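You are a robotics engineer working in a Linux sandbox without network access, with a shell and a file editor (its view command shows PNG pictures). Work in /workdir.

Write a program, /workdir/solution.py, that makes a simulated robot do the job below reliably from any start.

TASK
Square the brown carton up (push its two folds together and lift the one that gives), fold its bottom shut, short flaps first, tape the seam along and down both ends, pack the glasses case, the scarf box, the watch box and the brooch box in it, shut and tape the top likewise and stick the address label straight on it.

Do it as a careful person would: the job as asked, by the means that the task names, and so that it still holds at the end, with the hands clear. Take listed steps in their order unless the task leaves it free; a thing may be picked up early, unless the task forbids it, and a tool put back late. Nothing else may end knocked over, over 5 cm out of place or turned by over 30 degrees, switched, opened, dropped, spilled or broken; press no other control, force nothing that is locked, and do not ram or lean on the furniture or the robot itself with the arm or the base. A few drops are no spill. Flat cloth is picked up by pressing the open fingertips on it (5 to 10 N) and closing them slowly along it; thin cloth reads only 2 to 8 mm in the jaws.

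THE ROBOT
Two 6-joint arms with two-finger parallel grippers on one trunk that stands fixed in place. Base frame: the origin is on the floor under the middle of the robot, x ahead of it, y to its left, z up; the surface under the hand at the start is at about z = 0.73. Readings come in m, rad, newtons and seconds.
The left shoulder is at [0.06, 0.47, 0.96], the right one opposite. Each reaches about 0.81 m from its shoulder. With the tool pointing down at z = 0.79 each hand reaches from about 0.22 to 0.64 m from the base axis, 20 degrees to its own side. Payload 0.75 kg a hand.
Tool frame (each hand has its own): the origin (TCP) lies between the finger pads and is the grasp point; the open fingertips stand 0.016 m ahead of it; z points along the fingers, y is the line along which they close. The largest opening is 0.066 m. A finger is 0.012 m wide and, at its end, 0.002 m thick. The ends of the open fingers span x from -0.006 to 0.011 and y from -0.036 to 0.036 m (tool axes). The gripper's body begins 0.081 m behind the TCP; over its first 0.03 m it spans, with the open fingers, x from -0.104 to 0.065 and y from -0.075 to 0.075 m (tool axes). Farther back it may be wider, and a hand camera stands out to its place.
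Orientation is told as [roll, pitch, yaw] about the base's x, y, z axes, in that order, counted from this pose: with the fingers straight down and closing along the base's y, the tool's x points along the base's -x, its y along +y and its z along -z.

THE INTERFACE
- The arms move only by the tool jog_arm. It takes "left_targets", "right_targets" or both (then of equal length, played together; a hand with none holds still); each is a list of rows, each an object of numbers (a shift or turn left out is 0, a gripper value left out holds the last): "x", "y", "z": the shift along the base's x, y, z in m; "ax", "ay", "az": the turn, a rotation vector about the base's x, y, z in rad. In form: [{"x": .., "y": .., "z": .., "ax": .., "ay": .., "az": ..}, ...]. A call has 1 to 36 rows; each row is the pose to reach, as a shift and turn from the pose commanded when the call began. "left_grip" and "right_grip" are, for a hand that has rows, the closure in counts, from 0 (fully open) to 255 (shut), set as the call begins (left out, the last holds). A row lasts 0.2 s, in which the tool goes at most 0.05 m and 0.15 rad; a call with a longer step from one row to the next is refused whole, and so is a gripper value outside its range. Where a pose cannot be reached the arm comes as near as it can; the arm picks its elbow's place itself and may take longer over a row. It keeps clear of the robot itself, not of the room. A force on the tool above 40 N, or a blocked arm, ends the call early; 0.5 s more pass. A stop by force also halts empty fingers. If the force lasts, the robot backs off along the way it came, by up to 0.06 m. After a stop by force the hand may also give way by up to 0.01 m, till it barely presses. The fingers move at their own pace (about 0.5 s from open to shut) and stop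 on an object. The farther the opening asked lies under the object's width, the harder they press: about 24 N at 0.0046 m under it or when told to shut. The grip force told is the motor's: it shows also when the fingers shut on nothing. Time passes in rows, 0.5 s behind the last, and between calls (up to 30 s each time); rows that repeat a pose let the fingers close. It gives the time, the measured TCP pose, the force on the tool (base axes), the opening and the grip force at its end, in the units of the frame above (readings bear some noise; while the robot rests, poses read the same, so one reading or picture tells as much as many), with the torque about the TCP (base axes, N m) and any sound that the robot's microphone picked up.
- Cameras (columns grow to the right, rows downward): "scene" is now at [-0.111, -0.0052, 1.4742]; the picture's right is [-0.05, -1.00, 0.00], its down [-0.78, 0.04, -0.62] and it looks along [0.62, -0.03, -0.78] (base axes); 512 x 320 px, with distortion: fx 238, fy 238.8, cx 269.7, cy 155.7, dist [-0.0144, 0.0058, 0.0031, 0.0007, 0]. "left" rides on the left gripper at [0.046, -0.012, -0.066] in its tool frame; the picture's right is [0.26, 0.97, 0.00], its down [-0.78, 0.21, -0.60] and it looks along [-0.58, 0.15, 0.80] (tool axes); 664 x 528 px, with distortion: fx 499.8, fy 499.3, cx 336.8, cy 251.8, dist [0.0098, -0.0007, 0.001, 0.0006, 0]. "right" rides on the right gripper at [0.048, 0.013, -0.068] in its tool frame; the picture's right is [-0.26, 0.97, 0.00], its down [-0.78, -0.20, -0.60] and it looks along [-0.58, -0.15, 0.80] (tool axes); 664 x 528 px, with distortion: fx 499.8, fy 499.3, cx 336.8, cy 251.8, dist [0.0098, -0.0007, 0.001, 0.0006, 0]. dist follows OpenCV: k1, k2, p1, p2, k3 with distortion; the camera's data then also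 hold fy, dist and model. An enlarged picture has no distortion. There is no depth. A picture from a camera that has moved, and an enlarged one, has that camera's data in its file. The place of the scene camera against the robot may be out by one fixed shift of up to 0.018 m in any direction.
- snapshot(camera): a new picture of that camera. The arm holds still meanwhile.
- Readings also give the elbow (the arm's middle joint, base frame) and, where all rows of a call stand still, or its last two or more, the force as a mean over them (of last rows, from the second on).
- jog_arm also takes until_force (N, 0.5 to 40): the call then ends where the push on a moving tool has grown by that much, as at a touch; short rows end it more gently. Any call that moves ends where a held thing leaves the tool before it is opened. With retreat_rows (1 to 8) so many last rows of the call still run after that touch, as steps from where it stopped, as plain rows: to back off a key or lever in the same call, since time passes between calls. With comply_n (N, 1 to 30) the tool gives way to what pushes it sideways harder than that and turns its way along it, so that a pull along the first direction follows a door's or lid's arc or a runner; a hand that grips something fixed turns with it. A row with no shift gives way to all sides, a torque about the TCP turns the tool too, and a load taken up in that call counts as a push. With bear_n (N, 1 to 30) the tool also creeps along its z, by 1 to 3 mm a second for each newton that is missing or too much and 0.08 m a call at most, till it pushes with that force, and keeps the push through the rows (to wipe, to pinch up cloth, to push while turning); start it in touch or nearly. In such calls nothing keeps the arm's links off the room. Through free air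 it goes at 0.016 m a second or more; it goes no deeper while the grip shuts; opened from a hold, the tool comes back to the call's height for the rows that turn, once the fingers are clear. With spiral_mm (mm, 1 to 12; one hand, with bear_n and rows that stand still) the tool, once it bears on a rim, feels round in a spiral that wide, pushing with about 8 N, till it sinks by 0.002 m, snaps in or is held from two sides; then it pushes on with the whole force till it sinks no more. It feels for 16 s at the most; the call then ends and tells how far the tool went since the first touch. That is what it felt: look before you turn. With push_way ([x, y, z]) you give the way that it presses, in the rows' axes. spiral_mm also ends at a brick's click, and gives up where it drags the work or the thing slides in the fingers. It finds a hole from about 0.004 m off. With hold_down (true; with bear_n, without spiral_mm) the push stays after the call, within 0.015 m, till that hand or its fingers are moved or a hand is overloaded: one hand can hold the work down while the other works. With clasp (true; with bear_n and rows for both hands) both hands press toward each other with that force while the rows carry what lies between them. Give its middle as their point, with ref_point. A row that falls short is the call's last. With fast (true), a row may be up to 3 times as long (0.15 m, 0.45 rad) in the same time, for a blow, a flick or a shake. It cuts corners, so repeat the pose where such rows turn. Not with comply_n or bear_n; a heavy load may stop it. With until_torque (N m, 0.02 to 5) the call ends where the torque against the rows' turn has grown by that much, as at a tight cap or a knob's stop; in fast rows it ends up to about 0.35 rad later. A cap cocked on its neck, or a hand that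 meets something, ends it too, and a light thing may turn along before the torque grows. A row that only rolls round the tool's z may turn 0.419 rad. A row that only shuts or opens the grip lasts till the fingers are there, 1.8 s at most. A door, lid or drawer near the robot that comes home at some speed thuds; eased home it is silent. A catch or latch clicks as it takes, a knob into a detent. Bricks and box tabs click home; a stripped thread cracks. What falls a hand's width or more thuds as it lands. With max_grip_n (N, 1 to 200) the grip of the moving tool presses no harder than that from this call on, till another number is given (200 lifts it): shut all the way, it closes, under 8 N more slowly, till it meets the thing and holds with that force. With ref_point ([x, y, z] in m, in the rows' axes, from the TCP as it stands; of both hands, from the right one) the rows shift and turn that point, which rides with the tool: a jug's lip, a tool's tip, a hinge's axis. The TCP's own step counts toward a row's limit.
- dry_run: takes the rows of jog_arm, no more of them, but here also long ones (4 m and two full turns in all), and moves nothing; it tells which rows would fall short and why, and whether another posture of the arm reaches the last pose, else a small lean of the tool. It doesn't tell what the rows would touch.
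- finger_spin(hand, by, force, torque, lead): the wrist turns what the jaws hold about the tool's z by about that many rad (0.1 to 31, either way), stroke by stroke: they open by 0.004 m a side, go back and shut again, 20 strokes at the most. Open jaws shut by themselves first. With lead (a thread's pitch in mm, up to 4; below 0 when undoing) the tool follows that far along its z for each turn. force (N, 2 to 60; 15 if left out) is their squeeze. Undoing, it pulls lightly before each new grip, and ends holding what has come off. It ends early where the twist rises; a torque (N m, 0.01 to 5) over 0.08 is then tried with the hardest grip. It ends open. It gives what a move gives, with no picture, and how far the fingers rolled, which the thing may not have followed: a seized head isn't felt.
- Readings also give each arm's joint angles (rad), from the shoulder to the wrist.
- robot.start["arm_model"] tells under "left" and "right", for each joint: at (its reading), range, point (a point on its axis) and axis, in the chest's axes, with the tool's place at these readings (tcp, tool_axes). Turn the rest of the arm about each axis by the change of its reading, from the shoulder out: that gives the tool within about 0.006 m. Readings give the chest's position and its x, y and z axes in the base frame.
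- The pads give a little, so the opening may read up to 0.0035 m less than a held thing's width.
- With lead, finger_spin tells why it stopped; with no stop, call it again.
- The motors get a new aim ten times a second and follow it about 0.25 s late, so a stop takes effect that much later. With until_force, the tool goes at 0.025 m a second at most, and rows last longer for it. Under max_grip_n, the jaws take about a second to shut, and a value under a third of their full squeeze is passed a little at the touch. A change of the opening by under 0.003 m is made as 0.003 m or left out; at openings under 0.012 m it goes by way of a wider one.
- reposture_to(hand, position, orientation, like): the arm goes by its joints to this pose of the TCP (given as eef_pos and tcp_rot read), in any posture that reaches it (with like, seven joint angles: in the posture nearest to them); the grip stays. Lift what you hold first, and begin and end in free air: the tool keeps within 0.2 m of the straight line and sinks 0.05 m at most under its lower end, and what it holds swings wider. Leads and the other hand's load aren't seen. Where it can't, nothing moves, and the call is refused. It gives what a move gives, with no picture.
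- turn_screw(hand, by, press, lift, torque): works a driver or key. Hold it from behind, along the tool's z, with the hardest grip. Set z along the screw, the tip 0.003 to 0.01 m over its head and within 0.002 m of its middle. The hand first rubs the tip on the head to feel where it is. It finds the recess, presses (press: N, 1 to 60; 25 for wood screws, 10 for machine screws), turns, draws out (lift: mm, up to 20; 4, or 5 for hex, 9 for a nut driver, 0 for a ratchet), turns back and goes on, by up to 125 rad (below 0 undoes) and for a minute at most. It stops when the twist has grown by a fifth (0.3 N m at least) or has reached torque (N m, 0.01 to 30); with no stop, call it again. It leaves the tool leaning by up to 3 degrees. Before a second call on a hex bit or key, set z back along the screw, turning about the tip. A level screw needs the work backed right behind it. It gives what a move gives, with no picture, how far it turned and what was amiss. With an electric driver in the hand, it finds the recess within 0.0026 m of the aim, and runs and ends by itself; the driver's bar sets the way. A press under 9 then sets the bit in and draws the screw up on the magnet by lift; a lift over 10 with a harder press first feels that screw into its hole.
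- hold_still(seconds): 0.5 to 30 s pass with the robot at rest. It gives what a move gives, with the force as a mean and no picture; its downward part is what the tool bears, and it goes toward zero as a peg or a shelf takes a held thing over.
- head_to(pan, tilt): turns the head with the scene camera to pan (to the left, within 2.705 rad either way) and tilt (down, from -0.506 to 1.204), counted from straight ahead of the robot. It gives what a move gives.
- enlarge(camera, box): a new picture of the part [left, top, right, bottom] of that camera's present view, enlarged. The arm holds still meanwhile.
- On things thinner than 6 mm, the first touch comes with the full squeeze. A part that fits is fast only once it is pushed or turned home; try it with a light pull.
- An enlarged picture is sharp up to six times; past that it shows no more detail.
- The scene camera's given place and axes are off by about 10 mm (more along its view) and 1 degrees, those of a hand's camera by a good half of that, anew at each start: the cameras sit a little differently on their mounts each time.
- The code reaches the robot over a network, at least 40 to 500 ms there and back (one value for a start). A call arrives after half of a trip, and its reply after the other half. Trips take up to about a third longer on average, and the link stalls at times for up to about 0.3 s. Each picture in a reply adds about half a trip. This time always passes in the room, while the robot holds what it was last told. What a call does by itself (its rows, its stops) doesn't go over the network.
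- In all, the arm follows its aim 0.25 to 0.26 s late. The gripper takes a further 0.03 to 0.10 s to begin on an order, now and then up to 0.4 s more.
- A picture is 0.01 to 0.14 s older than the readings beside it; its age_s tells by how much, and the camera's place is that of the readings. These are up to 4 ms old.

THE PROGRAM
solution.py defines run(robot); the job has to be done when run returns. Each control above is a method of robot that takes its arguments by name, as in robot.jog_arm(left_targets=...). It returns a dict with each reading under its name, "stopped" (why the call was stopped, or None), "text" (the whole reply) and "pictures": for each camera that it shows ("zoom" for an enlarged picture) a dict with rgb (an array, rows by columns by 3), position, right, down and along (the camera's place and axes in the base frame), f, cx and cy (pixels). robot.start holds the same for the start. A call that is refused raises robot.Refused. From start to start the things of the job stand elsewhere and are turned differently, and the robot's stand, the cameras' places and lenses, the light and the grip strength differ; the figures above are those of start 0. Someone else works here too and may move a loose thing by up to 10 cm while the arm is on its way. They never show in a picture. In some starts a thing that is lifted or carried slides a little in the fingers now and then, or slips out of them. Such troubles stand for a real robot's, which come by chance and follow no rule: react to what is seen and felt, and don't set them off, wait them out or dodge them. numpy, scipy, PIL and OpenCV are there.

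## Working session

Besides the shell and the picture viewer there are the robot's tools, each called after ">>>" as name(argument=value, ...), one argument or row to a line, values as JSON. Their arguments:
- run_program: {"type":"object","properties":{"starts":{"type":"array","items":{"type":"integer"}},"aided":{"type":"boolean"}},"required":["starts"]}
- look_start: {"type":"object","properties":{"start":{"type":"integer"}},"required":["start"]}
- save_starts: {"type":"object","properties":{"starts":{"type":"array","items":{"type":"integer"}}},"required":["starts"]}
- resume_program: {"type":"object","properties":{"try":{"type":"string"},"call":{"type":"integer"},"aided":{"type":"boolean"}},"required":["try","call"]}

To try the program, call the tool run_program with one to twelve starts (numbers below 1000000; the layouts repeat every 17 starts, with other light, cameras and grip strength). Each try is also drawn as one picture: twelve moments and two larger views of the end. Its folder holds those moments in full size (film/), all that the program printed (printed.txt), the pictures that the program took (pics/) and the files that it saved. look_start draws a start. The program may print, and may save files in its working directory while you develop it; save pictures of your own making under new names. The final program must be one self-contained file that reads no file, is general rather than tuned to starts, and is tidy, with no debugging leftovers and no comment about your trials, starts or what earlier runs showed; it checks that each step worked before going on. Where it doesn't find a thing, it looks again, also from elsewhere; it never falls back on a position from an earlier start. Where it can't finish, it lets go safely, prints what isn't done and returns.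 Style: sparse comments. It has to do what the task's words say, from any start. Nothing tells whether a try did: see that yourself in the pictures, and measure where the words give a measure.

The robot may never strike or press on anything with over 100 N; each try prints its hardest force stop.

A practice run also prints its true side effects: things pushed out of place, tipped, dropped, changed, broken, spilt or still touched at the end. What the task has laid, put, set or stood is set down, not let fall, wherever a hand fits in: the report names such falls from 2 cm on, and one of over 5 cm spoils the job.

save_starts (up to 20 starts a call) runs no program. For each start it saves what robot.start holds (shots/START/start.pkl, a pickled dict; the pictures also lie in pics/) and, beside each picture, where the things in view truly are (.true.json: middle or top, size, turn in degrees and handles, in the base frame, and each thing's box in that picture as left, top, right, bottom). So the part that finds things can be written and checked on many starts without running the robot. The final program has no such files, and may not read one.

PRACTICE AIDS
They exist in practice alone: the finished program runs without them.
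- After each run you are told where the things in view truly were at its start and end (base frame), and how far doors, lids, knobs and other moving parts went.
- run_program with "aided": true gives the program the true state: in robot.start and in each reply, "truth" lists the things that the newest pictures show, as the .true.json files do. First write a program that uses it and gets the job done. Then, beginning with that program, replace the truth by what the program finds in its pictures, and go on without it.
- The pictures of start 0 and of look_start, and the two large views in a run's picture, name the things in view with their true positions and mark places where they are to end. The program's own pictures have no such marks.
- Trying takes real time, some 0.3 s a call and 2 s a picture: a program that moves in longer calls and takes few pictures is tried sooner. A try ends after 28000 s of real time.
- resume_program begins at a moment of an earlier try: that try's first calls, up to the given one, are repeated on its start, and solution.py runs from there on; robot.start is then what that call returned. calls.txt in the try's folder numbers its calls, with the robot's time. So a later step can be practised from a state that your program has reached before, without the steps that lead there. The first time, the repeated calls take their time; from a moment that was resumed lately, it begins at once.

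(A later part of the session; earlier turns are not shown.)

```bash
cd /workdir; cat src/50_carton.py
```

```text
# Handling the carton

HOLD = -0.05
HIGH_RIM, LOW_RIM = TABLE + FLAP + WALL + 0.001, TABLE + WALL + 0.002


def free_place(rig, x, y, yaw, rim, flaps=(0, 0, 0, 0), play=0.04):
    """The carton as near this place as the things round it allow."""
    edge = vec([(a, b, 0) for a in np.linspace(-1, 1, 9) for b in np.linspace(-1, 1, 7)]) * (LONG / 2 + BOARD, SHORT / 2 + BOARD, 0)
    foot, others = edge @ rz(rad(yaw)).T + vec(x, y, TABLE), rig.others("table", *CARTON)
    moves = [vec(a, b, 0) for a, b in itertools.product(np.linspace(-play, play, 9), repeat=2)]
    move = max(moves, key=lambda m: min(gap_to_blocks(foot + m, 0, others), 0.014) - 0.15 * norm(m)
               + min(foot[:, 0].min() + m[0] - rig.edge + 0.03, 0))
    return Box(vec(x, y, 0) + move, rad(yaw), rim, flaps)


def roomiest(hand, ways, enough=0.3):
    """Of several ways for a hand, the one that keeps its joints farthest from their ends."""
    def worth(way):
        q = vec([inverse(hand, *pose) for pose in way])
        jump = abs(np.diff(q, axis=0)).max() if len(q) > 1 else 0
        return min(min(slack(hand, pose) for pose in way), enough) - (jump > 2) - 0.02 * abs(q[:, 5]).max() * (enough > 0.2)
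    return max(ways, key=worth)


def pusher(sleeve, angle, push=0.0, press=0.0, clear=0.0, above=0.0):
    """The right hand with its fingers' sides on the fold that rises.

    As the walls stand up it leans over them and bears down with one finger's edge, so that the carton does not slide."""
    left, a = sleeve.left, rad(angle)
    corner = sleeve.middle - left * (LONG / 2 + clear) + SHORT * (Z * np.sin(a) - left * np.cos(a)) + Z * (2 * BOARD + above)
    roll, slope = rad(np.interp(angle, (45, 85), (0, 45))), rad(np.interp(angle, (20, 45, 95, 135), (6, 25, 72, 64)))
    taper = np.arctan(0.2 * np.cos(roll) + 0.46 * np.sin(roll))
    normal = left * np.cos(slope) - Z * np.sin(slope)
    R = turn(normal * rad(np.interp(angle, (70, 135), (0, -30)))) @ facing(slanted(-left, np.degrees(slope - taper)), left) @ rz(-roll)
    back = np.interp(angle, (0, 60, 90), (0.01, 0.015, 0.028))
    point = vec(0.0075 + 0.2 * back, (0.016 + 0.46 * back) * min(roll * 4, 1), 0.016 - back)
    return pressing("right", (corner - R @ point, R), unit(sleeve.middle + left * LONG / 2 - corner) * push + normal * press, corner)


def stopper(sleeve, push=0.0, press=0.0, clear=0.0, above=0.0, tilt=21):
    """The left hand with its tips on the table and their corners against the fold that stays down, as high as its crease."""
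    point = sleeve.middle + sleeve.left * (LONG / 2 + clear) + Z * (BOARD + above)
    R = facing(slanted(-sleeve.left, tilt), -sleeve.left)
    return pressing("left", (point - R @ vec(0.009, 0, 0.0155), R), -sleeve.left * push - Z * press, point)


def room_to_square(rig, sleeve):
    """The least gap between the other things and the hands or the carton, if it is squared here."""
    others = rig.others("table", *CARTON)
    upright = clasping(sleeve.middle + Z * 0.11 - sleeve.axis * 0.02, sleeve.left, LONG / 2 + 0.03, -sleeve.axis, np.eye(3), 0 * Z)
    reach = [slack("left", stopper(sleeve, clear=0.01, above=0.07)), *[slack(h, upright[h]) for h in HANDS],
             *[slack("right", pusher(sleeve, *at)) for at in ((2,), (135,), (82, 0, 0, 0, 0.07))]]
    return min((min(reach) - 0.06) * 0.1, clearance("left", stopper(sleeve, clear=0.008), others, hand_points(0.012)),
               clearance("right", pusher(sleeve, 2, clear=0.008), others, hand_points(0.03)),
               *[gap_to_blocks(Sleeve(sleeve.middle, sleeve.yaw, rad(a)).skin(), 0, others) for a in (2, 20, 45, 90, 135)],
               (sleeve.middle[0] - rig.edge - 0.085) * 0.2)


def better_place(rig, sleeve):
    """Where the flat carton can be dragged straight, with more room to square it; None if it has enough."""
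    room, others = room_to_square(rig, sleeve), rig.others("table", "platform", *CARTON)
    if room > 0.001:
        return None
    least = min(gap_to_blocks(sleeve.skin(), 0, others), 0.002) - 0.002
    best, score = None, room + 0.002
    for move in itertools.product(np.arange(-0.14, 0.15, 0.01), np.arange(-0.1, 0.11, 0.01), [0]):
        cost = 0.04 * norm(move)
        if 0.012 - cost > score and gap_to_blocks(np.vstack([sleeve.skin() + vec(move) * t for t in (0.25, 0.5, 0.75, 1)]), 0, others) > least:
            place = Sleeve(sleeve.middle + move, sleeve.yaw, FLAT)
            worth = min(room_to_square(rig, place), 0.012) - cost
            if worth > score:
                best, score = place, worth
    return best


def drag(rig, sleeve, target):
    """Moves the flat carton with the right hand's fingertips pressed on its middle."""
    def hand(middle, up=0.0, press=0.0):
        point = middle - sleeve.left * 0.09 + Z * (0.008 + up)
        return pressing("right", tip_at(point, facing(-Z, -sleeve.axis)), -Z * press, point)

    def miss():
        return (hand(target.middle)[0] - rig.pose("right")[0]) * (1, 1, 0)

    rig.go("right", hand(sleeve.middle, 0.05 + sleeve.rise[2]), grip=FULL)
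    if apart(find_sleeve(rig, sleeve.centre, [sleeve.angle], HANDS), sleeve) > 0.01:
        return
    rig.go("right", hand(sleeve.middle, 0.012 + sleeve.rise[2]))
    rig.line("right", hand(sleeve.middle), hand(sleeve.middle, 0, 6), hand(target.middle, 0, 6), speed=0.007, rest=1)
    beyond = 0 * Z
    for _ in range(3):
        if norm(miss()) > 0.003 and norm(beyond) < 0.04:
            beyond = beyond + miss() * min(1, 0.02 / norm(miss()))
            rig.line("right", hand(target.middle + beyond, 0, 6), speed=0.007, rest=1)
    reached = target.middle - miss()
    rig.line("right", hand(reached, 0, 6), hand(reached), hand(reached, 0.06), speed=0.012)


def raise_walls(rig, sleeve, tilt):
    """Pushes the two folds together and lifts the right one until the walls stand. Tells whether they did."""
    def hands(s, above):
        return {"left": stopper(s, 0, 0, 0.006, above, tilt), "right": pusher(s, np.degrees(s.angle), 0, 0, 0.006, above)}

    def squeeze(*steps, **options):
        rig.lead([{"left": stopper(s, 0.8 * push, 3, tilt=tilt), "right": pusher(s, max(a, angle), push if angle < 10 else min(push, 6))}
                  for a, push in steps], **options)
        return norm(rig.tip("left") - rig.tip("right"))

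    rig.travel(hands(sleeve, 0.07), grips={"left": 0.012, "right": 0.03})
    s = find_sleeve(rig, sleeve.centre, [sleeve.angle], HANDS)
    if apart(s, sleeve) > 0.008:
        return False
    angle, most = np.degrees(s.angle), min(15, 6.5 / (s.middle[0] - 0.29 * s.left[0] - 0.06))
    rig.travel(hands(s, 0.02))
    rig.lead([hands(s, 0.006)], speed=0.015)
    rig.settle(*HANDS, within=0.001)
    rig.lead([{"left": stopper(s, 0, 1, 0.004, tilt=tilt), "right": pusher(s, angle, clear=0.004)}], speed=0.005, rest=1)
    squeeze((2, 3), (5, 5), speed=0.006, rest=1)
    span = squeeze((5, most), speed=0.003, rest=7)
    rig.note("squeezed")
    shrunk = span - squeeze((10, most), (18, 10), (28, 7), speed=0.006, rest=1)
    rig.note(f"raised {shrunk * 1000:.0f}")
    if shrunk < 0.005 and angle < 10:
        squeeze((5, 6), (2, 2), speed=0.01)
        rig.lead([hands(s, 0.003), hands(s, 0.06)], speed=0.01)
        return False
    rig.lead([{"left": stopper(s, back, max(0, 3 - 200 * up), clear, up, lean), "right": pusher(s, max(a, angle), push, press)}
              for a, push, press, back, clear, up, lean in
              ((45, 5, 0, 3, 0, 0, tilt), (60, 2, 2, 2, 0, 0, tilt), (73, 0, 4, 1.5, 0, 0.012, 27), (84, 0, 4, 1, 0, 0.035, 35),
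               (95, 0, 4, 0.5, 0.008, 0.05, 40))], speed=0.01, rest=2)
    rig.note("stood")
    rig.line("left", stopper(s, 0, 0, 0.04, 0.07, 40), stopper(s, 0, 0, 0.1, 0.15, 34), stopper(s, 0, 0, 0.2, 0.2))
    return True


def overbend(rig, sleeve, seconds):
    """Bends the walls past square for a while, so that they spring back to square."""
    rig.note("alone")
    rig.line("right", *[pusher(sleeve, a, 0, 4) for a in (100, 110, 120, 128)], pusher(sleeve, 135, 0, 6), speed=0.012, rest=2)
    rig.note("overbent")
    rig.robot.hold_still(seconds=seconds)
    rig.line("right", *[pusher(sleeve, a, above=0.016 * min(1, (135 - a) / 25)) for a in (125, 110, 95, 85)],
             pusher(sleeve, 82, clear=0.04, above=0.07), speed=0.02)


def square_up(rig):
    seconds, drags = 10, 0
    for tilt in (21, 21, 21, 25, 18, 21, 25, 18, 21, 25, 18, 21):
        sleeve = rig.things["carton"]
        if sleeve.angle > rad(85 if seconds < 30 else 80):
            return
        target = sleeve.angle < rad(35) and drags < 5 and better_place(rig, Sleeve(sleeve.middle, sleeve.yaw, FLAT))
        angles = FLAT, rad(15), rad(45), SQUARE
        try:
            if target:
                drags += 1
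                drag(rig, sleeve, target)
            elif raise_walls(rig, sleeve, tilt):
                overbend(rig, rig.things["carton"], seconds)
                seconds, angles = min(2 * seconds, 30), angles[::-1]
        except Failed as trouble:
            print("Squaring again:", trouble)
            rig.withdraw(*HANDS)
        find_sleeve(rig, rig.things["carton"].centre, angles, HANDS)
    raise Failed("the carton does not open")


def clasping(centre, n, half, side, roll, offset, push=0.0):
    """Both hands' tips on two opposite walls: the shut left hand is the pivot, the open right one does the turning."""
    R = facing(n, roll @ side)
    axes = {"left": facing(slanted(heading(rad(-75)) - 1.5 * n, 81), -Z - 0.35 * X), "right": turn(R[:, 1] * -rad(10) * R[2, 0]) @ R}
    out = {}
    for hand, R in axes.items():
        point, inward = centre + SIDE[hand] * n * half + roll @ offset, -SIDE[hand] * n
        corner = R @ vec(0.0045, 0, 0) + inward * 0.005 * abs(inward @ R[:, 0])
        out[hand] = pressing(hand, tip_at(point - corner, R), inward * push, point)
    return out


def clasp(rig, thing, find, grasp, half, target, target_axis, angle, lift):
    """Takes the carton between the hands, turns it about the line between them and sets it down.

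    Grasp gives the carton's centre, the way to the left hand, the right hand's x and how far the tips are off the centre."""
    def hands(centre, n, gap, roll, push=0.0):
        swung = rz(bearing(n) - bearing(axis))
        return clasping(centre, n, half + gap, swung @ side, turn(n * roll), swung @ offset, push)

    def hover(thing):
        nonlocal middle, axis, side, offset
        middle, axis, side, offset = grasp(thing)
        rig.travel(hands(middle + Z * 0.04, axis, 0.03, 0), grips={"left": 0, "right": 0.06})

    push = 6
    middle, axis, side, offset = grasp(thing)
    middle, axis, side, offset = grasp(approach(thing, hover, find))
    rig.lead([hands(middle, axis, 0.012, 0)], speed=0.02)
    rig.settle(*HANDS)
    rig.lead([hands(middle, axis, 0, 0, push)], speed=0.008, rest=1)
    rig.note("clasped")
    top = vec(target[0], target[1], lift)
    steps = [hands(middle + Z * 0.03, axis, 0, 0, push)]
    for t in np.linspace(0, 1, 1 + int(abs(angle) / rad(10)))[1:]:
        s = min(1, 0.3 + 0.7 * abs(angle) * t / rad(30))
        steps.append(hands(middle + (top - middle) * s, unit(axis + (target_axis - axis) * min(1, 2 * t)), 0, angle * t, push))
    rig.lead(steps, speed=0.02, swing=0.1, rest=1)
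    rig.note("turned")
    rig.lead([hands(target, target_axis, 0, angle, push)], speed=0.012, rest=1)
    rig.note("down")
    rig.lead([hands(target, target_axis, 0.012, angle)], speed=0.01)
    rig.lead([hands(target + Z * 0.04, target_axis, 0.05, angle)])


def lying_grasp(sleeve):
    return sleeve.centre, sleeve.left, -sleeve.axis, Z * 0.018 - sleeve.axis * 0.022


def stand_on_top(rig, sleeve, place):
    """Stands the squared carton on its top flaps, with its long side from left to right."""
    clasp(rig, sleeve, lambda s: find_sleeve(rig, s.centre, [SQUARE], HANDS), lying_grasp, LONG / 2 + BOARD,
          vec(place[0], place[1], TABLE + FLAP + WALL / 2), Y, np.pi / 2, 0.91)
    return find_box(rig, Box(place, np.pi / 2, TABLE + FLAP + WALL + 0.001), free=HANDS)


def turn_over(rig, box, place):
    clasp(rig, box, lambda b: find_box(rig, b, free=HANDS), lambda b: (b.at(0, 0, -WALL / 2), b.across, Z, -Z * 0.022), SHORT / 2 + BOARD,
          place.at(0, 0, 0.003 - WALL / 2), place.across, -np.pi, 0.925)
    return find_box(rig, place, free=HANDS)


def flap_way(hand, hinge, inward, arc, fingers, opening=FULL, side=1):
    """Poses that lead the leading fingertip round a hinge: (angle from upright, radius, force).

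    The finger is on the flap's outside for side 1 and on its inside for side -1."""
    ways = []
    for sign in (1, -1):
        R = facing(fingers, sign * np.cross(Z, inward))
        finger = R @ vec(0.003, (opening / 2 + 0.001) * np.sign(R[:, 1] @ inward), 0.016)
        way = []
        for angle, radius, force in arc:
            out, onward = Z * np.cos(rad(angle)) + inward * np.sin(rad(angle)), inward * np.cos(rad(angle)) - Z * np.sin(rad(angle))
            point = hinge + out * radius - onward * BOARD * (side > 0)
            way.append(pressing(hand, (point - finger, R), onward * force * side, point))
        ways.append(way)
    return roomiest(hand, ways)


def splay_long_flaps(rig, box):
    """Bends both long flaps outward, so that the hand fits between them. Their edges need not slide on the fingers."""
    def ways(box):
        out = {}
        for hand, tilt in (("left", 35), ("right", 25)):
            tips = [FLAP * heading(-rad(a)) - 0.018 * heading(-rad(max(a, tilt + 5))) for a in (-12, 0, 15, 30, 45, 60, 72, 82)]
            arc = [(np.degrees(bearing(t)), norm(t), 1.5 * (i > 1)) for i, t in enumerate(tips)]
            out[hand] = flap_way(hand, box.at(0, SIDE[hand] * SHORT / 2), -SIDE[hand] * box.across, arc,
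                                 slanted(-SIDE[hand] * box.across, tilt) + box.along * 0.3 * (hand == "left"), 0.045, -1)
        return out

    def hover(box):
        rig.travel({h: (w[0][0] - w[0][1][:, 2] * 0.05, w[0][1]) for h, w in ways(box).items()}, grips=dict.fromkeys(HANDS, 0.045))

    for _ in range(3):
        box = approach(box, hover, lambda b: find_box(rig, b, (1, 3), HANDS))
        rig.settle(*HANDS)
        rig.follow(ways(box), speed=0.012, rest=2)
        rig.note("splayed")
        rig.robot.hold_still(seconds=8)
        rig.follow({h: [w[-2], w[-3], (w[-3][0] + Z * 0.07, w[-3][1])] for h, w in ways(box).items()}, speed=0.015)
        keep(rig, box.bent(0, -45))
        rig.park(*HANDS)
        box = find_box(rig, box.bent(0, -35), (1, 3), HANDS)
        if box.flaps[1::2].max() < -25:
            return box
    raise Failed("the long flaps do not stay apart")


def fold_short_flaps(rig, box, packed):
    """Both short flaps at once, so that the carton stays put, and well past flat, so that they stay down."""
    depth, aside, opening = (124, 0.03, 0) if packed else (138, 0, FULL)
    arc = [(-18, 0.11, 0) if packed else (-35, 0.075, 0), (-15, 0.055, 0)]
    arc += [(a, 0.045, 2) for a in range(0, depth - 4, 15)] + [(depth, 0.045, 5)]

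    def ways(box):
        box = box.near_yaw(rad(130))
        fingers = {h: slanted(-SIDE[h] * box.along, 40) for h in HANDS}
        if packed:
            fingers = {"left": slanted(box.across - 0.5 * box.along, 38), "right": slanted(box.along, 8)}
        return {h: flap_way(h, box.at(SIDE[h] * LONG / 2, aside, -0.004), -SIDE[h] * box.along, arc, fingers[h], opening) for h in HANDS}

    def hover(box):
        rig.travel({h: w[0] for h, w in ways(box).items()}, grips=dict.fromkeys(HANDS, opening))

    for _ in range(2):
        box = approach(box, hover, lambda b: find_box(rig, b, free=HANDS))
        rig.follow({h: w[1:2] for h, w in ways(box).items()})
        rig.settle(*HANDS)
        rig.follow({h: w[2:] for h, w in ways(box).items()}, speed=0.01, rest=2)
        rig.note("bent")
        rig.robot.hold_still(seconds=10)
        rig.follow({h: [(w[-1][0] + Z * 0.05, w[-1][1]), (w[0][0] + Z * 0.03, w[0][1])] for h, w in ways(box).items()}, speed=0.02)
        box = find_box(rig, Box(box.middle, box.yaw, box.rim, (75, box.flaps[1], 75, box.flaps[3])), (0, 2), HANDS)
        rig.note(f"shorts {box.flaps.round()}")
        if box.flaps[::2].min() > 40:
            return Box(box.middle, box.yaw, box.rim, np.where((1, 0, 1, 0), 78 if packed else 88, box.flaps))
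    raise Failed("the short flaps do not stay down")


def slide(rig, box, target, flap):
    """Pinches an upright flap, given by the way from the middle to it, and slides the carton to the target."""
    def way(box):
        stages = [Box(box.middle + (target.middle - box.middle) * t, box.yaw + wrap(target.yaw - box.yaw) * t, box.rim)
                  for t in np.linspace(0, 1, 10)]
        return roomiest("right", [[(b.at(flap[0] * (LONG + BOARD) / 2, flap[1] * (SHORT + BOARD) / 2, FLAP - 0.022),
                                    facing(-Z, sign * (b.across if flap[0] else b.along))) for b in stages] for sign in (1, -1)])

    def hover(box):
        p, R = way(box)[0]
        rig.go("right", (p + Z * 0.06, R), grip=0.05)

    for _ in range(3):
        box = approach(box, hover, lambda b: find_box(rig, b, free=["right"]))
        rig.line("right", way(box)[0], speed=0.02)
        rig.settle("right")
        rig.grip("right", 0, max_grip_n=200)
        rig.line("right", *[(p + Z * 0.003, R) for p, R in way(box)], speed=0.012, swing=0.08)
        rig.settle("right")
        rig.note("swung")
        rig.grip("right", 0.04)
        rig.shift("right", Z * 0.06)
        box = find_box(rig, Box(target.middle, target.yaw, box.rim, box.flaps), free=["right"])
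        if apart(box, target) < 0.016:
            return box
    raise Failed("the carton does not follow the hand")


def on_seam(box, along, across=0.0, up=0.0, force=0 * Z):
    """The open left hand with its fingertips astride the seam."""
    way = unit(box.along - box.across)
    point = box.at(along, across, BOARD + 0.004 + up)
    return pressing("left", tip_at(point, facing(slanted(way, 42), -way)), force, point)


def fold_long_flaps(rig, box, packed, along=0.025):
    """Folds both long flaps flat and leaves the left hand holding them down.

    In the packed carton the short flaps stay half up, so the right hand first holds these down for the left flap."""
    def on_flap(angle, radius):
        return radius * np.sin(rad(angle)) - BOARD * np.cos(rad(angle)), radius * np.cos(rad(angle)) + BOARD * np.sin(rad(angle))

    def right(inward, up, push=1.5, press=0.0):
        point = box.at(along, inward - SHORT / 2 - 0.008, up + 0.003)
        return pressing("right", tip_at(point, facing(slanted(box.across, 35), box.across)), box.across * push - Z * press, point)

    def left(inward, up, push=1.5, press=0.0):
        return on_seam(box, along + 0.01, SHORT / 2 + 0.031 - inward, up - BOARD, -box.across * push - Z * press)

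    def wedge(back, up, push=0.0):
        point = box.at(0, SHORT / 2 - 0.004 - back, up)
        return pressing("right", tip_at(point, facing(slanted(box.across, 56), -box.across)), box.across * push, point)

    def right_way():
        return [right(*s) for s in arc] + [right(*on_flap(a, 0.062), *more) for a, *more in ((60, 1, 2), (75, 0.5, 4), (90, 0, 9))]

    def hover(seen):
        nonlocal box
        box = seen
        rig.travel({"left": left(*outside), "right": wedge(0.05, 0.11) if packed else right(*outside)}, grips=dict.fromkeys(HANDS, FULL))

    outside = (-0.085 if packed else -0.035, 0.055, 0)
    arc = [on_flap(a, 0.07) for a in (-45, -30, -15, 0, 15, 30, 44)[0 if packed else 2:]]
    box = approach(box.near_yaw(0), hover, lambda b: find_box(rig, b, free=HANDS))
    if packed:
        rig.line("right", wedge(0.012, 0.04), speed=0.02)
        rig.settle(*HANDS)
        rig.line("right", wedge(0.008, 0), wedge(0.002, -0.018), speed=0.01, rest=1)
        rig.note("wedged")
        rig.follow({"left": [left(*s, 2) for s in arc], "right": [wedge(0.002, -0.018, 2 * (i > 0)) for i in range(len(arc))]}, speed=0.012)
        rig.follow({"left": [left(*arc[-1], 3, 1.5)], "right": [wedge(0.002, -0.018, 3)]}, rest=12)
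        rig.grip("right", 0.02)
        rig.note("left half")
        rig.follow({"left": [left(*on_flap(a, 0.07), 1, 2) for a in (52, 60, 68)],
                    "right": [wedge(0.015, -0.01), wedge(0.04, 0.005), wedge(0.075, 0.028)]}, speed=0.012)
        rig.follow({"left": [left(*on_flap(a, 0.07), 0, f) for a, f in ((76, 3), (85, 5), (90, 8))],
                    "right": [wedge(0.11, 0.06), wedge(0.14, 0.09), wedge(0.17, 0.12)]}, speed=0.012)
        rig.note("left flat")
        if rig.tip("left")[2] > box.rim + 0.02:
            raise Failed("the first long flap does not go down")
        box = find_box(rig, Box(box.middle, box.yaw, box.rim, (90, 90, 90, box.flaps[3])), [3])
        rig.go("right", right(*outside), grip=FULL)
        rig.line("left", left(0.065, BOARD, 0, 8), speed=0.01)
        rig.line("right", *right_way(), speed=0.012, rest=3)
    else:
        rig.settle(*HANDS)
        rig.follow({"left": [left(*s) for s in arc] + [left(*on_flap(a, 0.067), *more) for a, *more in ((60, 1, 2), (75, 0.5, 4), (90, 0, 8))],
                    "right": right_way()}, speed=0.01, rest=3)
    rig.note("folded")
    if max(rig.tip(h)[2] for h in HANDS) > box.rim + 0.02:
        raise Failed("the long flaps do not go down")
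    box = find_box(rig, box.bent(90, 90))
    rig.line("left", left(0.07, BOARD + 0.004, 0, 3), on_seam(box, HOLD + 0.015, 0.02, 0.005, -box.across - Z * 2),
             on_seam(box, HOLD, 0, 0.004, -box.across - Z * 2), speed=0.01, rest=1)
    rig.settle("left", within=0.006)
    rig.line("left", on_seam(box, HOLD, force=-Z * 9), speed=0.01, rest=1)
    rig.line("right", right(0.06, 0.04, 0), right(-0.03, 0.08, 0))
    rig.note("held")
    return find_box(rig, box)
```

```bash
cd /workdir; cat src/60_tape.py src/90_job.py
```

```text
# Taping

GUN_GRIP = vec(-0.191, 0.037, -0.009)
GUN_DROOP = rad(45)
GUN_BALLS = vec((0, 0, 0, 0.03), (-0.05, 0.02, 0, 0.03), (-0.106, 0.061, 0, 0.06), (-0.2, 0.037, 0, 0.022), (-0.28, 0.037, 0, 0.022))
GUN_STRIP = np.vstack([GUN_ROLLER, prism([(-0.105, 0.009, 0)], Z * 0.024, -Z * 0.024)])
# The handle rocks in the jaws: the nose is up by so many degrees under a load from below, without one and under one from above.
LOADED, FREE, STUBBED = 3.5, 1, -3.5
STEEP, SHALLOW = 75, 28
END, TOP = LONG / 2 + BOARD + ROLLER, BOARD + ROLLER


def hold_gun(rig, origin, axes):
    rig.gun = origin, axes
    rig.load["right"] = [np.c_[origin + GUN_BALLS[:, :3] @ axes.T, GUN_BALLS[:, 3]]]
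    rig.weight["right"] = 3.0, origin + axes @ vec(-0.12, 0.05, 0)


def slipped(hold, roll=0.0, droop=0.0, aside=0.0, rock=0.0):
    """The gun's origin and axes in the hand after it has turned about the grip and slid."""
    origin, axes = hold
    turned = axes @ turn(vec(roll, droop, rad(rock)))
    return origin + axes @ (GUN_GRIP + Z * aside) - turned @ GUN_GRIP, turned


def roller_point(rig, rock):
    p, R = rig.pose("right")
    return p + R @ slipped(rig.gun, rock=rock)[0]


def gun_picture(rig, rock):
    """A layer that shows how the gun sits in the hand."""
    def shape(x):
        origin, axes = slipped(hold, *x, rock)
        return [p + (origin + part @ axes.T) @ R.T for part in (GUN_ROLL, GUN_HANDLE, GUN_STRIP)]

    if rig.width("right") < 0.012:
        raise Failed("the tape gun has left the hand")
    (p, R), hold = rig.pose("right"), rig.gun
    view = rig.zoom(p + R @ (hold[0] + hold[1] @ vec(-0.11, 0.04, 0)), 3.6)
    return view, evidence(rig, view, ["red", "tape"]), shape


def fit_hold(rig, layers, spread):
    for reach in (1, 3):
        x = fit(layers, np.zeros(3), vec(spread) * reach, 22, stay=60)
        match, seen = edge_match(*layers[-1][:2], layers[-1][2](x)[:1])
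        print(f"   hold {np.degrees(x[:2]).round(1)} {x[2] * 1000:.1f} match {match:.2f} {seen:.2f}")
        if match > 0.7 and seen > 0.15:
            hold_gun(rig, *slipped(rig.gun, *x))
            return True
    return False


def gun_way(gun):
    """The hand on the gun's handle, from lying flat to raised about the nose, and lifted off."""
    point, nose = gun.origin + rz(gun.yaw) @ GUN_GRIP, gun.origin + rz(gun.yaw) @ vec(0.005, 0, -0.029)
    points = [nose + turn(heading(gun.yaw + np.pi / 2) * rad(a)) @ (point - nose) for a in (0, 7, 15, 25, 35, 45)]
    return roomiest("right", [[(p, rz(gun.yaw + rad(skew) + np.pi) @ DOWN) for p in points + [points[-1] + Z * 0.04]]
                              for skew in (0, -4, 4, -8, 8)], 0.12)


def fetch_gun(rig):
    """In a light grip the gun's nose stays down as the handle is raised, until the handle rests against the gripper's body."""
    def hover(gun):
        p, R = gun_way(gun)[0]
        rig.go("right", (p + Z * 0.09, R), grip=0.055)

    def find(gun):
        return keep(rig, rig.search("tape gun", lambda view: spot_gun(rig, view, gun) or spot_gun(rig, view), gun.middle, 3.2, ["right"]))

    for _ in range(3):
        way = gun_way(approach(rig.things["tape gun"], hover, find))
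        p, R = way[0]
        rig.line("right", (p + Z * 0.035, R), speed=0.02)
        rig.settle("right")
        rig.line("right", way[0], speed=0.01)
        if abs(rig.grip("right", 0, rest=6, max_grip_n=12) - 0.021) < 0.006:
            rig.weight["right"] = 1.5, np.zeros(3)
            rig.line("right", *way[1:-1], (way[-2][0] + Z * 0.008, R), speed=0.012)
            if rig.grip("right", 0, rest=6, max_grip_n=200) > 0.012:
                axes = (ry(-GUN_DROOP) @ DOWN @ rz(np.pi)).T
                hold_gun(rig, axes @ -GUN_GRIP, axes)
                rig.line("right", way[-1], speed=0.02)
                return
        rig.withdraw("right")
    raise Failed("the tape gun cannot be taken")


def put_gun_back(rig, gun):
    """Sets the sunken nose down first and lays the handle down round it."""
    way = gun_way(gun)[::-1]
    rig.go("right", way[0], pace=0.6)
    rig.line("right", way[1], speed=0.01)
    rig.weight["right"] = 0.0, np.zeros(3)
    rig.line("right", *way[2:], speed=0.01, rest=1, max_grip_n=12)
    rig.grip("right", 0.05, max_grip_n=200)
    rig.load["right"], rig.gun = (), None
    rig.shift("right", Z * 0.08, speed=0.02)


def beside_seam(box, along, up=0.0, force=0 * Z):
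    """The open left hand with both fingertips on the left flap, out of the gun's way."""
    way = unit(box.along * 0.3 - box.across)
    point = box.at(along, 0.062, BOARD + 0.004 + up)
    return pressing("left", tip_at(point, facing(slanted(way, 45), way)), force, point)


class Taping:
    """Rolls tape up the far end, along the seam and down the near end. The left hand holds the flaps until the tape does."""

    def __init__(self, rig, box):
        self.rig, self.box, self.aside, self.force = rig, box, 0.0, 1.0
        self.give, self.lead, self.astride, self.far_done = 0.0, 0.0, True, False

    def pose(self, along, up, pitch, rock=FREE, ahead=0.0, press=0.0):
        """The roller on the seam's line and the gun's nose down by pitch. It leans so that its load holds it against the gripper."""
        box = self.box
        push = (box.along * ahead - Z * press) * self.force
        axis = unit(0.012 * push - box.across)
        gun = facing(axis, box.along * np.cos(rad(pitch)) - Z * np.sin(rad(pitch)))
        origin, axes = slipped(self.rig.gun, rock=rock)
        point, R = box.at(along, self.aside, up), gun @ axes.T
        return pressing("right", (point - R @ origin, R), push, point)

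    def roll(self, *steps, speed=0.006, **options):
        """Tells whether tape was heard to unroll."""
        before = self.rig.rips
        self.rig.line("right", *[self.pose(*s) for s in steps], speed=speed, swing=0.06, **options)
        return self.rig.rips > before

    def where(self, rock):
        return (roller_point(self.rig, rock) - self.box.at(0, 0)) @ rz(self.box.yaw)

    def on_top(self, along, press=5.0, above=0.0, ahead=0.0):
        return along + self.lead, TOP + self.give + above, STEEP, LOADED, ahead, press

    def look(self, rock):
        self.box = find_box(self.rig, self.box)
        fit_hold(self.rig, [gun_picture(self.rig, rock)], (0.002, 0.025, 0.0003))
        gshow(self.rig, self.box)

    def arrive(self):
        for along in (0.12, 0.1, 0.13):
            layers = []
            for pitch in (SHALLOW, STEEP):
                self.rig.go("right", self.pose(along, 0.09, pitch), pace=0.6)
                layers.append(gun_picture(self.rig, FREE))
            if fit_hold(self.rig, layers, (0.07, 0.06, 0.007)):
                self.box = find_box(self.rig, self.box)
                return
        raise Failed("the tape gun is not seen in the hand")

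    def far_end(self):
        aside = self.aside
        self.roll((END + 0.014, 0.04, STEEP), speed=0.012)
        for shift in (0, 0.006, -0.006):
            self.aside = aside + shift
            self.roll((END + 0.014, -0.033, STEEP), speed=0.012)
            self.rig.settle("right")
            heard = self.roll((END - 0.006, -0.033, STEEP), (END - 0.006, -0.033, STEEP, LOADED, -3), speed=0.005, rest=1)
            gshow(self.rig, self.box, "on")
            self.far_done |= self.roll((END - 0.006, -0.01, STEEP, LOADED, -3), speed=0.005, rest=1) or heard
            gshow(self.rig, self.box, "up")
            if self.far_done or shift < 0:
                break
            self.roll((END, -0.01, STEEP), (END + 0.014, -0.01, STEEP))
        self.aside, self.lead = aside, np.clip(self.where(LOADED)[0] - END, -0.02, 0.005)
        print("   lead", self.lead)
        self.roll(self.on_top(END - 0.002, 0, -0.009, -3), self.on_top(END - 0.012, 1, 0, -2), self.on_top(0.108, 3, 0, -1.5),
                  self.on_top(0.095), speed=0.005)

    def bear(self, along):
        """Finds how high the roller seems to be when it bears on the top."""
        for _ in range(3):
            self.roll(self.on_top(along), rest=1)
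            miss = self.where(LOADED)[2] - TOP - self.give
            self.give = np.clip(self.give + miss, -0.012, 0.012)
            print(f"   give {self.give * 1000:.1f}")
            if abs(miss) < 0.0015:
                return

    def make_way(self):
        rig, box = self.rig, self.box
        rig.line("left", on_seam(box, HOLD), on_seam(box, HOLD - 0.01, 0.02, 0.03), on_seam(box, HOLD - 0.03, 0.1, 0.05), speed=0.02)
        rig.go("left", beside_seam(box, 0.02, 0.04))
        rig.settle("left")
        rig.line("left", beside_seam(box, 0.02), beside_seam(box, 0.02, force=-Z * 9), speed=0.01)
        self.astride = False

    def seam(self):
        """Tells whether it got to the end. The roller is eased and set right wherever it has run off the line."""
        stops, rips = (0.095, 0.04, -0.02, -0.075, -0.13), self.rig.rips
        for here, there in zip(stops, stops[1:]):
            self.bear(here)
            self.look(LOADED)
            if abs(self.where(LOADED)[1] - self.aside) > 0.004:
                self.roll(self.on_top(here, 0), self.on_top(here, 0, 0.003), rest=1)
                self.rig.settle("right")
                self.roll(self.on_top(here, 0), self.on_top(here))
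            if self.astride and there < 0:
                if self.rig.rips == rips:
                    self.roll(self.on_top(here, 0), self.on_top(here, 0, 0.08))
                    return False
                self.make_way()
            self.roll(self.on_top(there))
        return True

    def near_end(self):
        """The roller runs off the edge, is pushed against the wall and rolled down it. Then the blade cuts."""
        gshow(self.rig, self.box, "edge")
        self.roll((-END - 0.008 + self.lead, 0.008, STEEP, LOADED))
        self.rig.settle("right")
        self.look(LOADED)
        self.roll((-END - 0.012, 0, SHALLOW), speed=0.012)
        aside = self.aside
        for shift in (0, 0.006, -0.006):
            self.aside = aside + shift
            self.roll((-END - 0.012, -0.016, SHALLOW))
            self.rig.settle("right")
            gshow(self.rig, self.box, "before")
            heard = self.roll((-END, -0.016, SHALLOW), (-END, -0.012, SHALLOW, STUBBED, 3), speed=0.005, rest=1)
            gshow(self.rig, self.box, "on")
            if self.roll((-END, -0.04, SHALLOW, STUBBED, 3, 0.5), speed=0.005) or heard or shift < 0:
                break
            self.roll((-END, -0.04, SHALLOW, STUBBED), (-END - 0.012, -0.04, SHALLOW))
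        gshow(self.rig, self.box, "down")
        self.aside = aside
        self.roll((-END, -0.04, 52, STUBBED, 3, 0.5))
        self.roll((-END - 0.04, -0.03, 52), (-END - 0.05, 0.06, 52), speed=0.015)

    def strip(self):
        self.arrive()
        self.far_end()
        if self.seam():
            self.near_end()


def bare_spots(rig, box):
    """How many stretches of the seam and of the near end show no tape."""
    view = rig.zoom(box.at(-0.02, 0), 3.2)
    found = evidence(rig, view, ["tape"], ["carton", "table"])
    steps = np.linspace(-1, 1, 5)
    cells = [[box.at(middle + 0.005 * a, 0.012 * b, BOARD) for a in steps for b in steps] for middle in np.linspace(-0.108, 0.108, 10)]
    cells.append([box.at(-LONG / 2 - BOARD, 0.012 * b, -0.025 + 0.01 * a) for a in steps for b in steps])
    shares = view.sample(vec(cells), found).mean(1)
    print("   cells", shares.round(1))
    return int((shares < 0.2).sum())


def tape_seam(rig, box, home):
    taping = Taping(rig, box)
    for taping.aside, taping.force in ((0, 1), (0, 1.3), (0.005, 1.3), (-0.005, 1.3)):
        taping.strip()
        rig.go("right", gun_way(home)[-1], pace=0.6)
        box = taping.box = find_box(rig, taping.box)
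        if not taping.astride and not bare_spots(rig, box) and taping.far_done:
            rig.line("left", beside_seam(box, 0.02), beside_seam(box, 0.02, 0.05))
            return box
    raise Failed("the tape does not cover the seam and both ends")


# The job


def stand(rig):
    review_items(rig)
    stand_on_top(rig, rig.things["carton"], free_place(rig, 0.41, -0.18, 90, HIGH_RIM).middle)


def bottom_shorts(rig):
    box = fold_short_flaps(rig, rig.things["carton"], False)
    rig.park("left")
    slide(rig, box, free_place(rig, 0.4, -0.17, 158, HIGH_RIM, play=0.015), (0, 1))


def longs(rig):
    fold_long_flaps(rig, rig.things["carton"], False)


def gun(rig):
    rig.home = rig.things["tape gun"]
    fetch_gun(rig)


def tape(rig):
    tape_seam(rig, rig.things["carton"], rig.home)
    put_gun_back(rig, rig.home)
    rig.park(*HANDS)
    rig.note("taped", 3)


def turn_up(rig):
    review_items(rig)
    turn_over(rig, rig.things["carton"].near_yaw(0), free_place(rig, 0.42, -0.21, -5, LOW_RIM))


def splay(rig):
    splay_long_flaps(rig, rig.things["carton"])


def swing(rig):
    rig.park("left")
    slide(rig, rig.things["carton"].near_yaw(0), free_place(rig, 0.4, -0.17, -22, LOW_RIM, play=0.015), (-1, 0))


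def top_shorts(rig):
    keep(rig, fold_short_flaps(rig, rig.things["carton"], True))


def top_longs(rig):
    fold_long_flaps(rig, rig.things["carton"], True)


def label(rig):
    stick_label(rig)


STEPS = [take_stock, square_up, stand, bottom_shorts, longs, gun, tape, turn_up, splay, pack, swing, top_shorts, top_longs, gun, tape, label]
```

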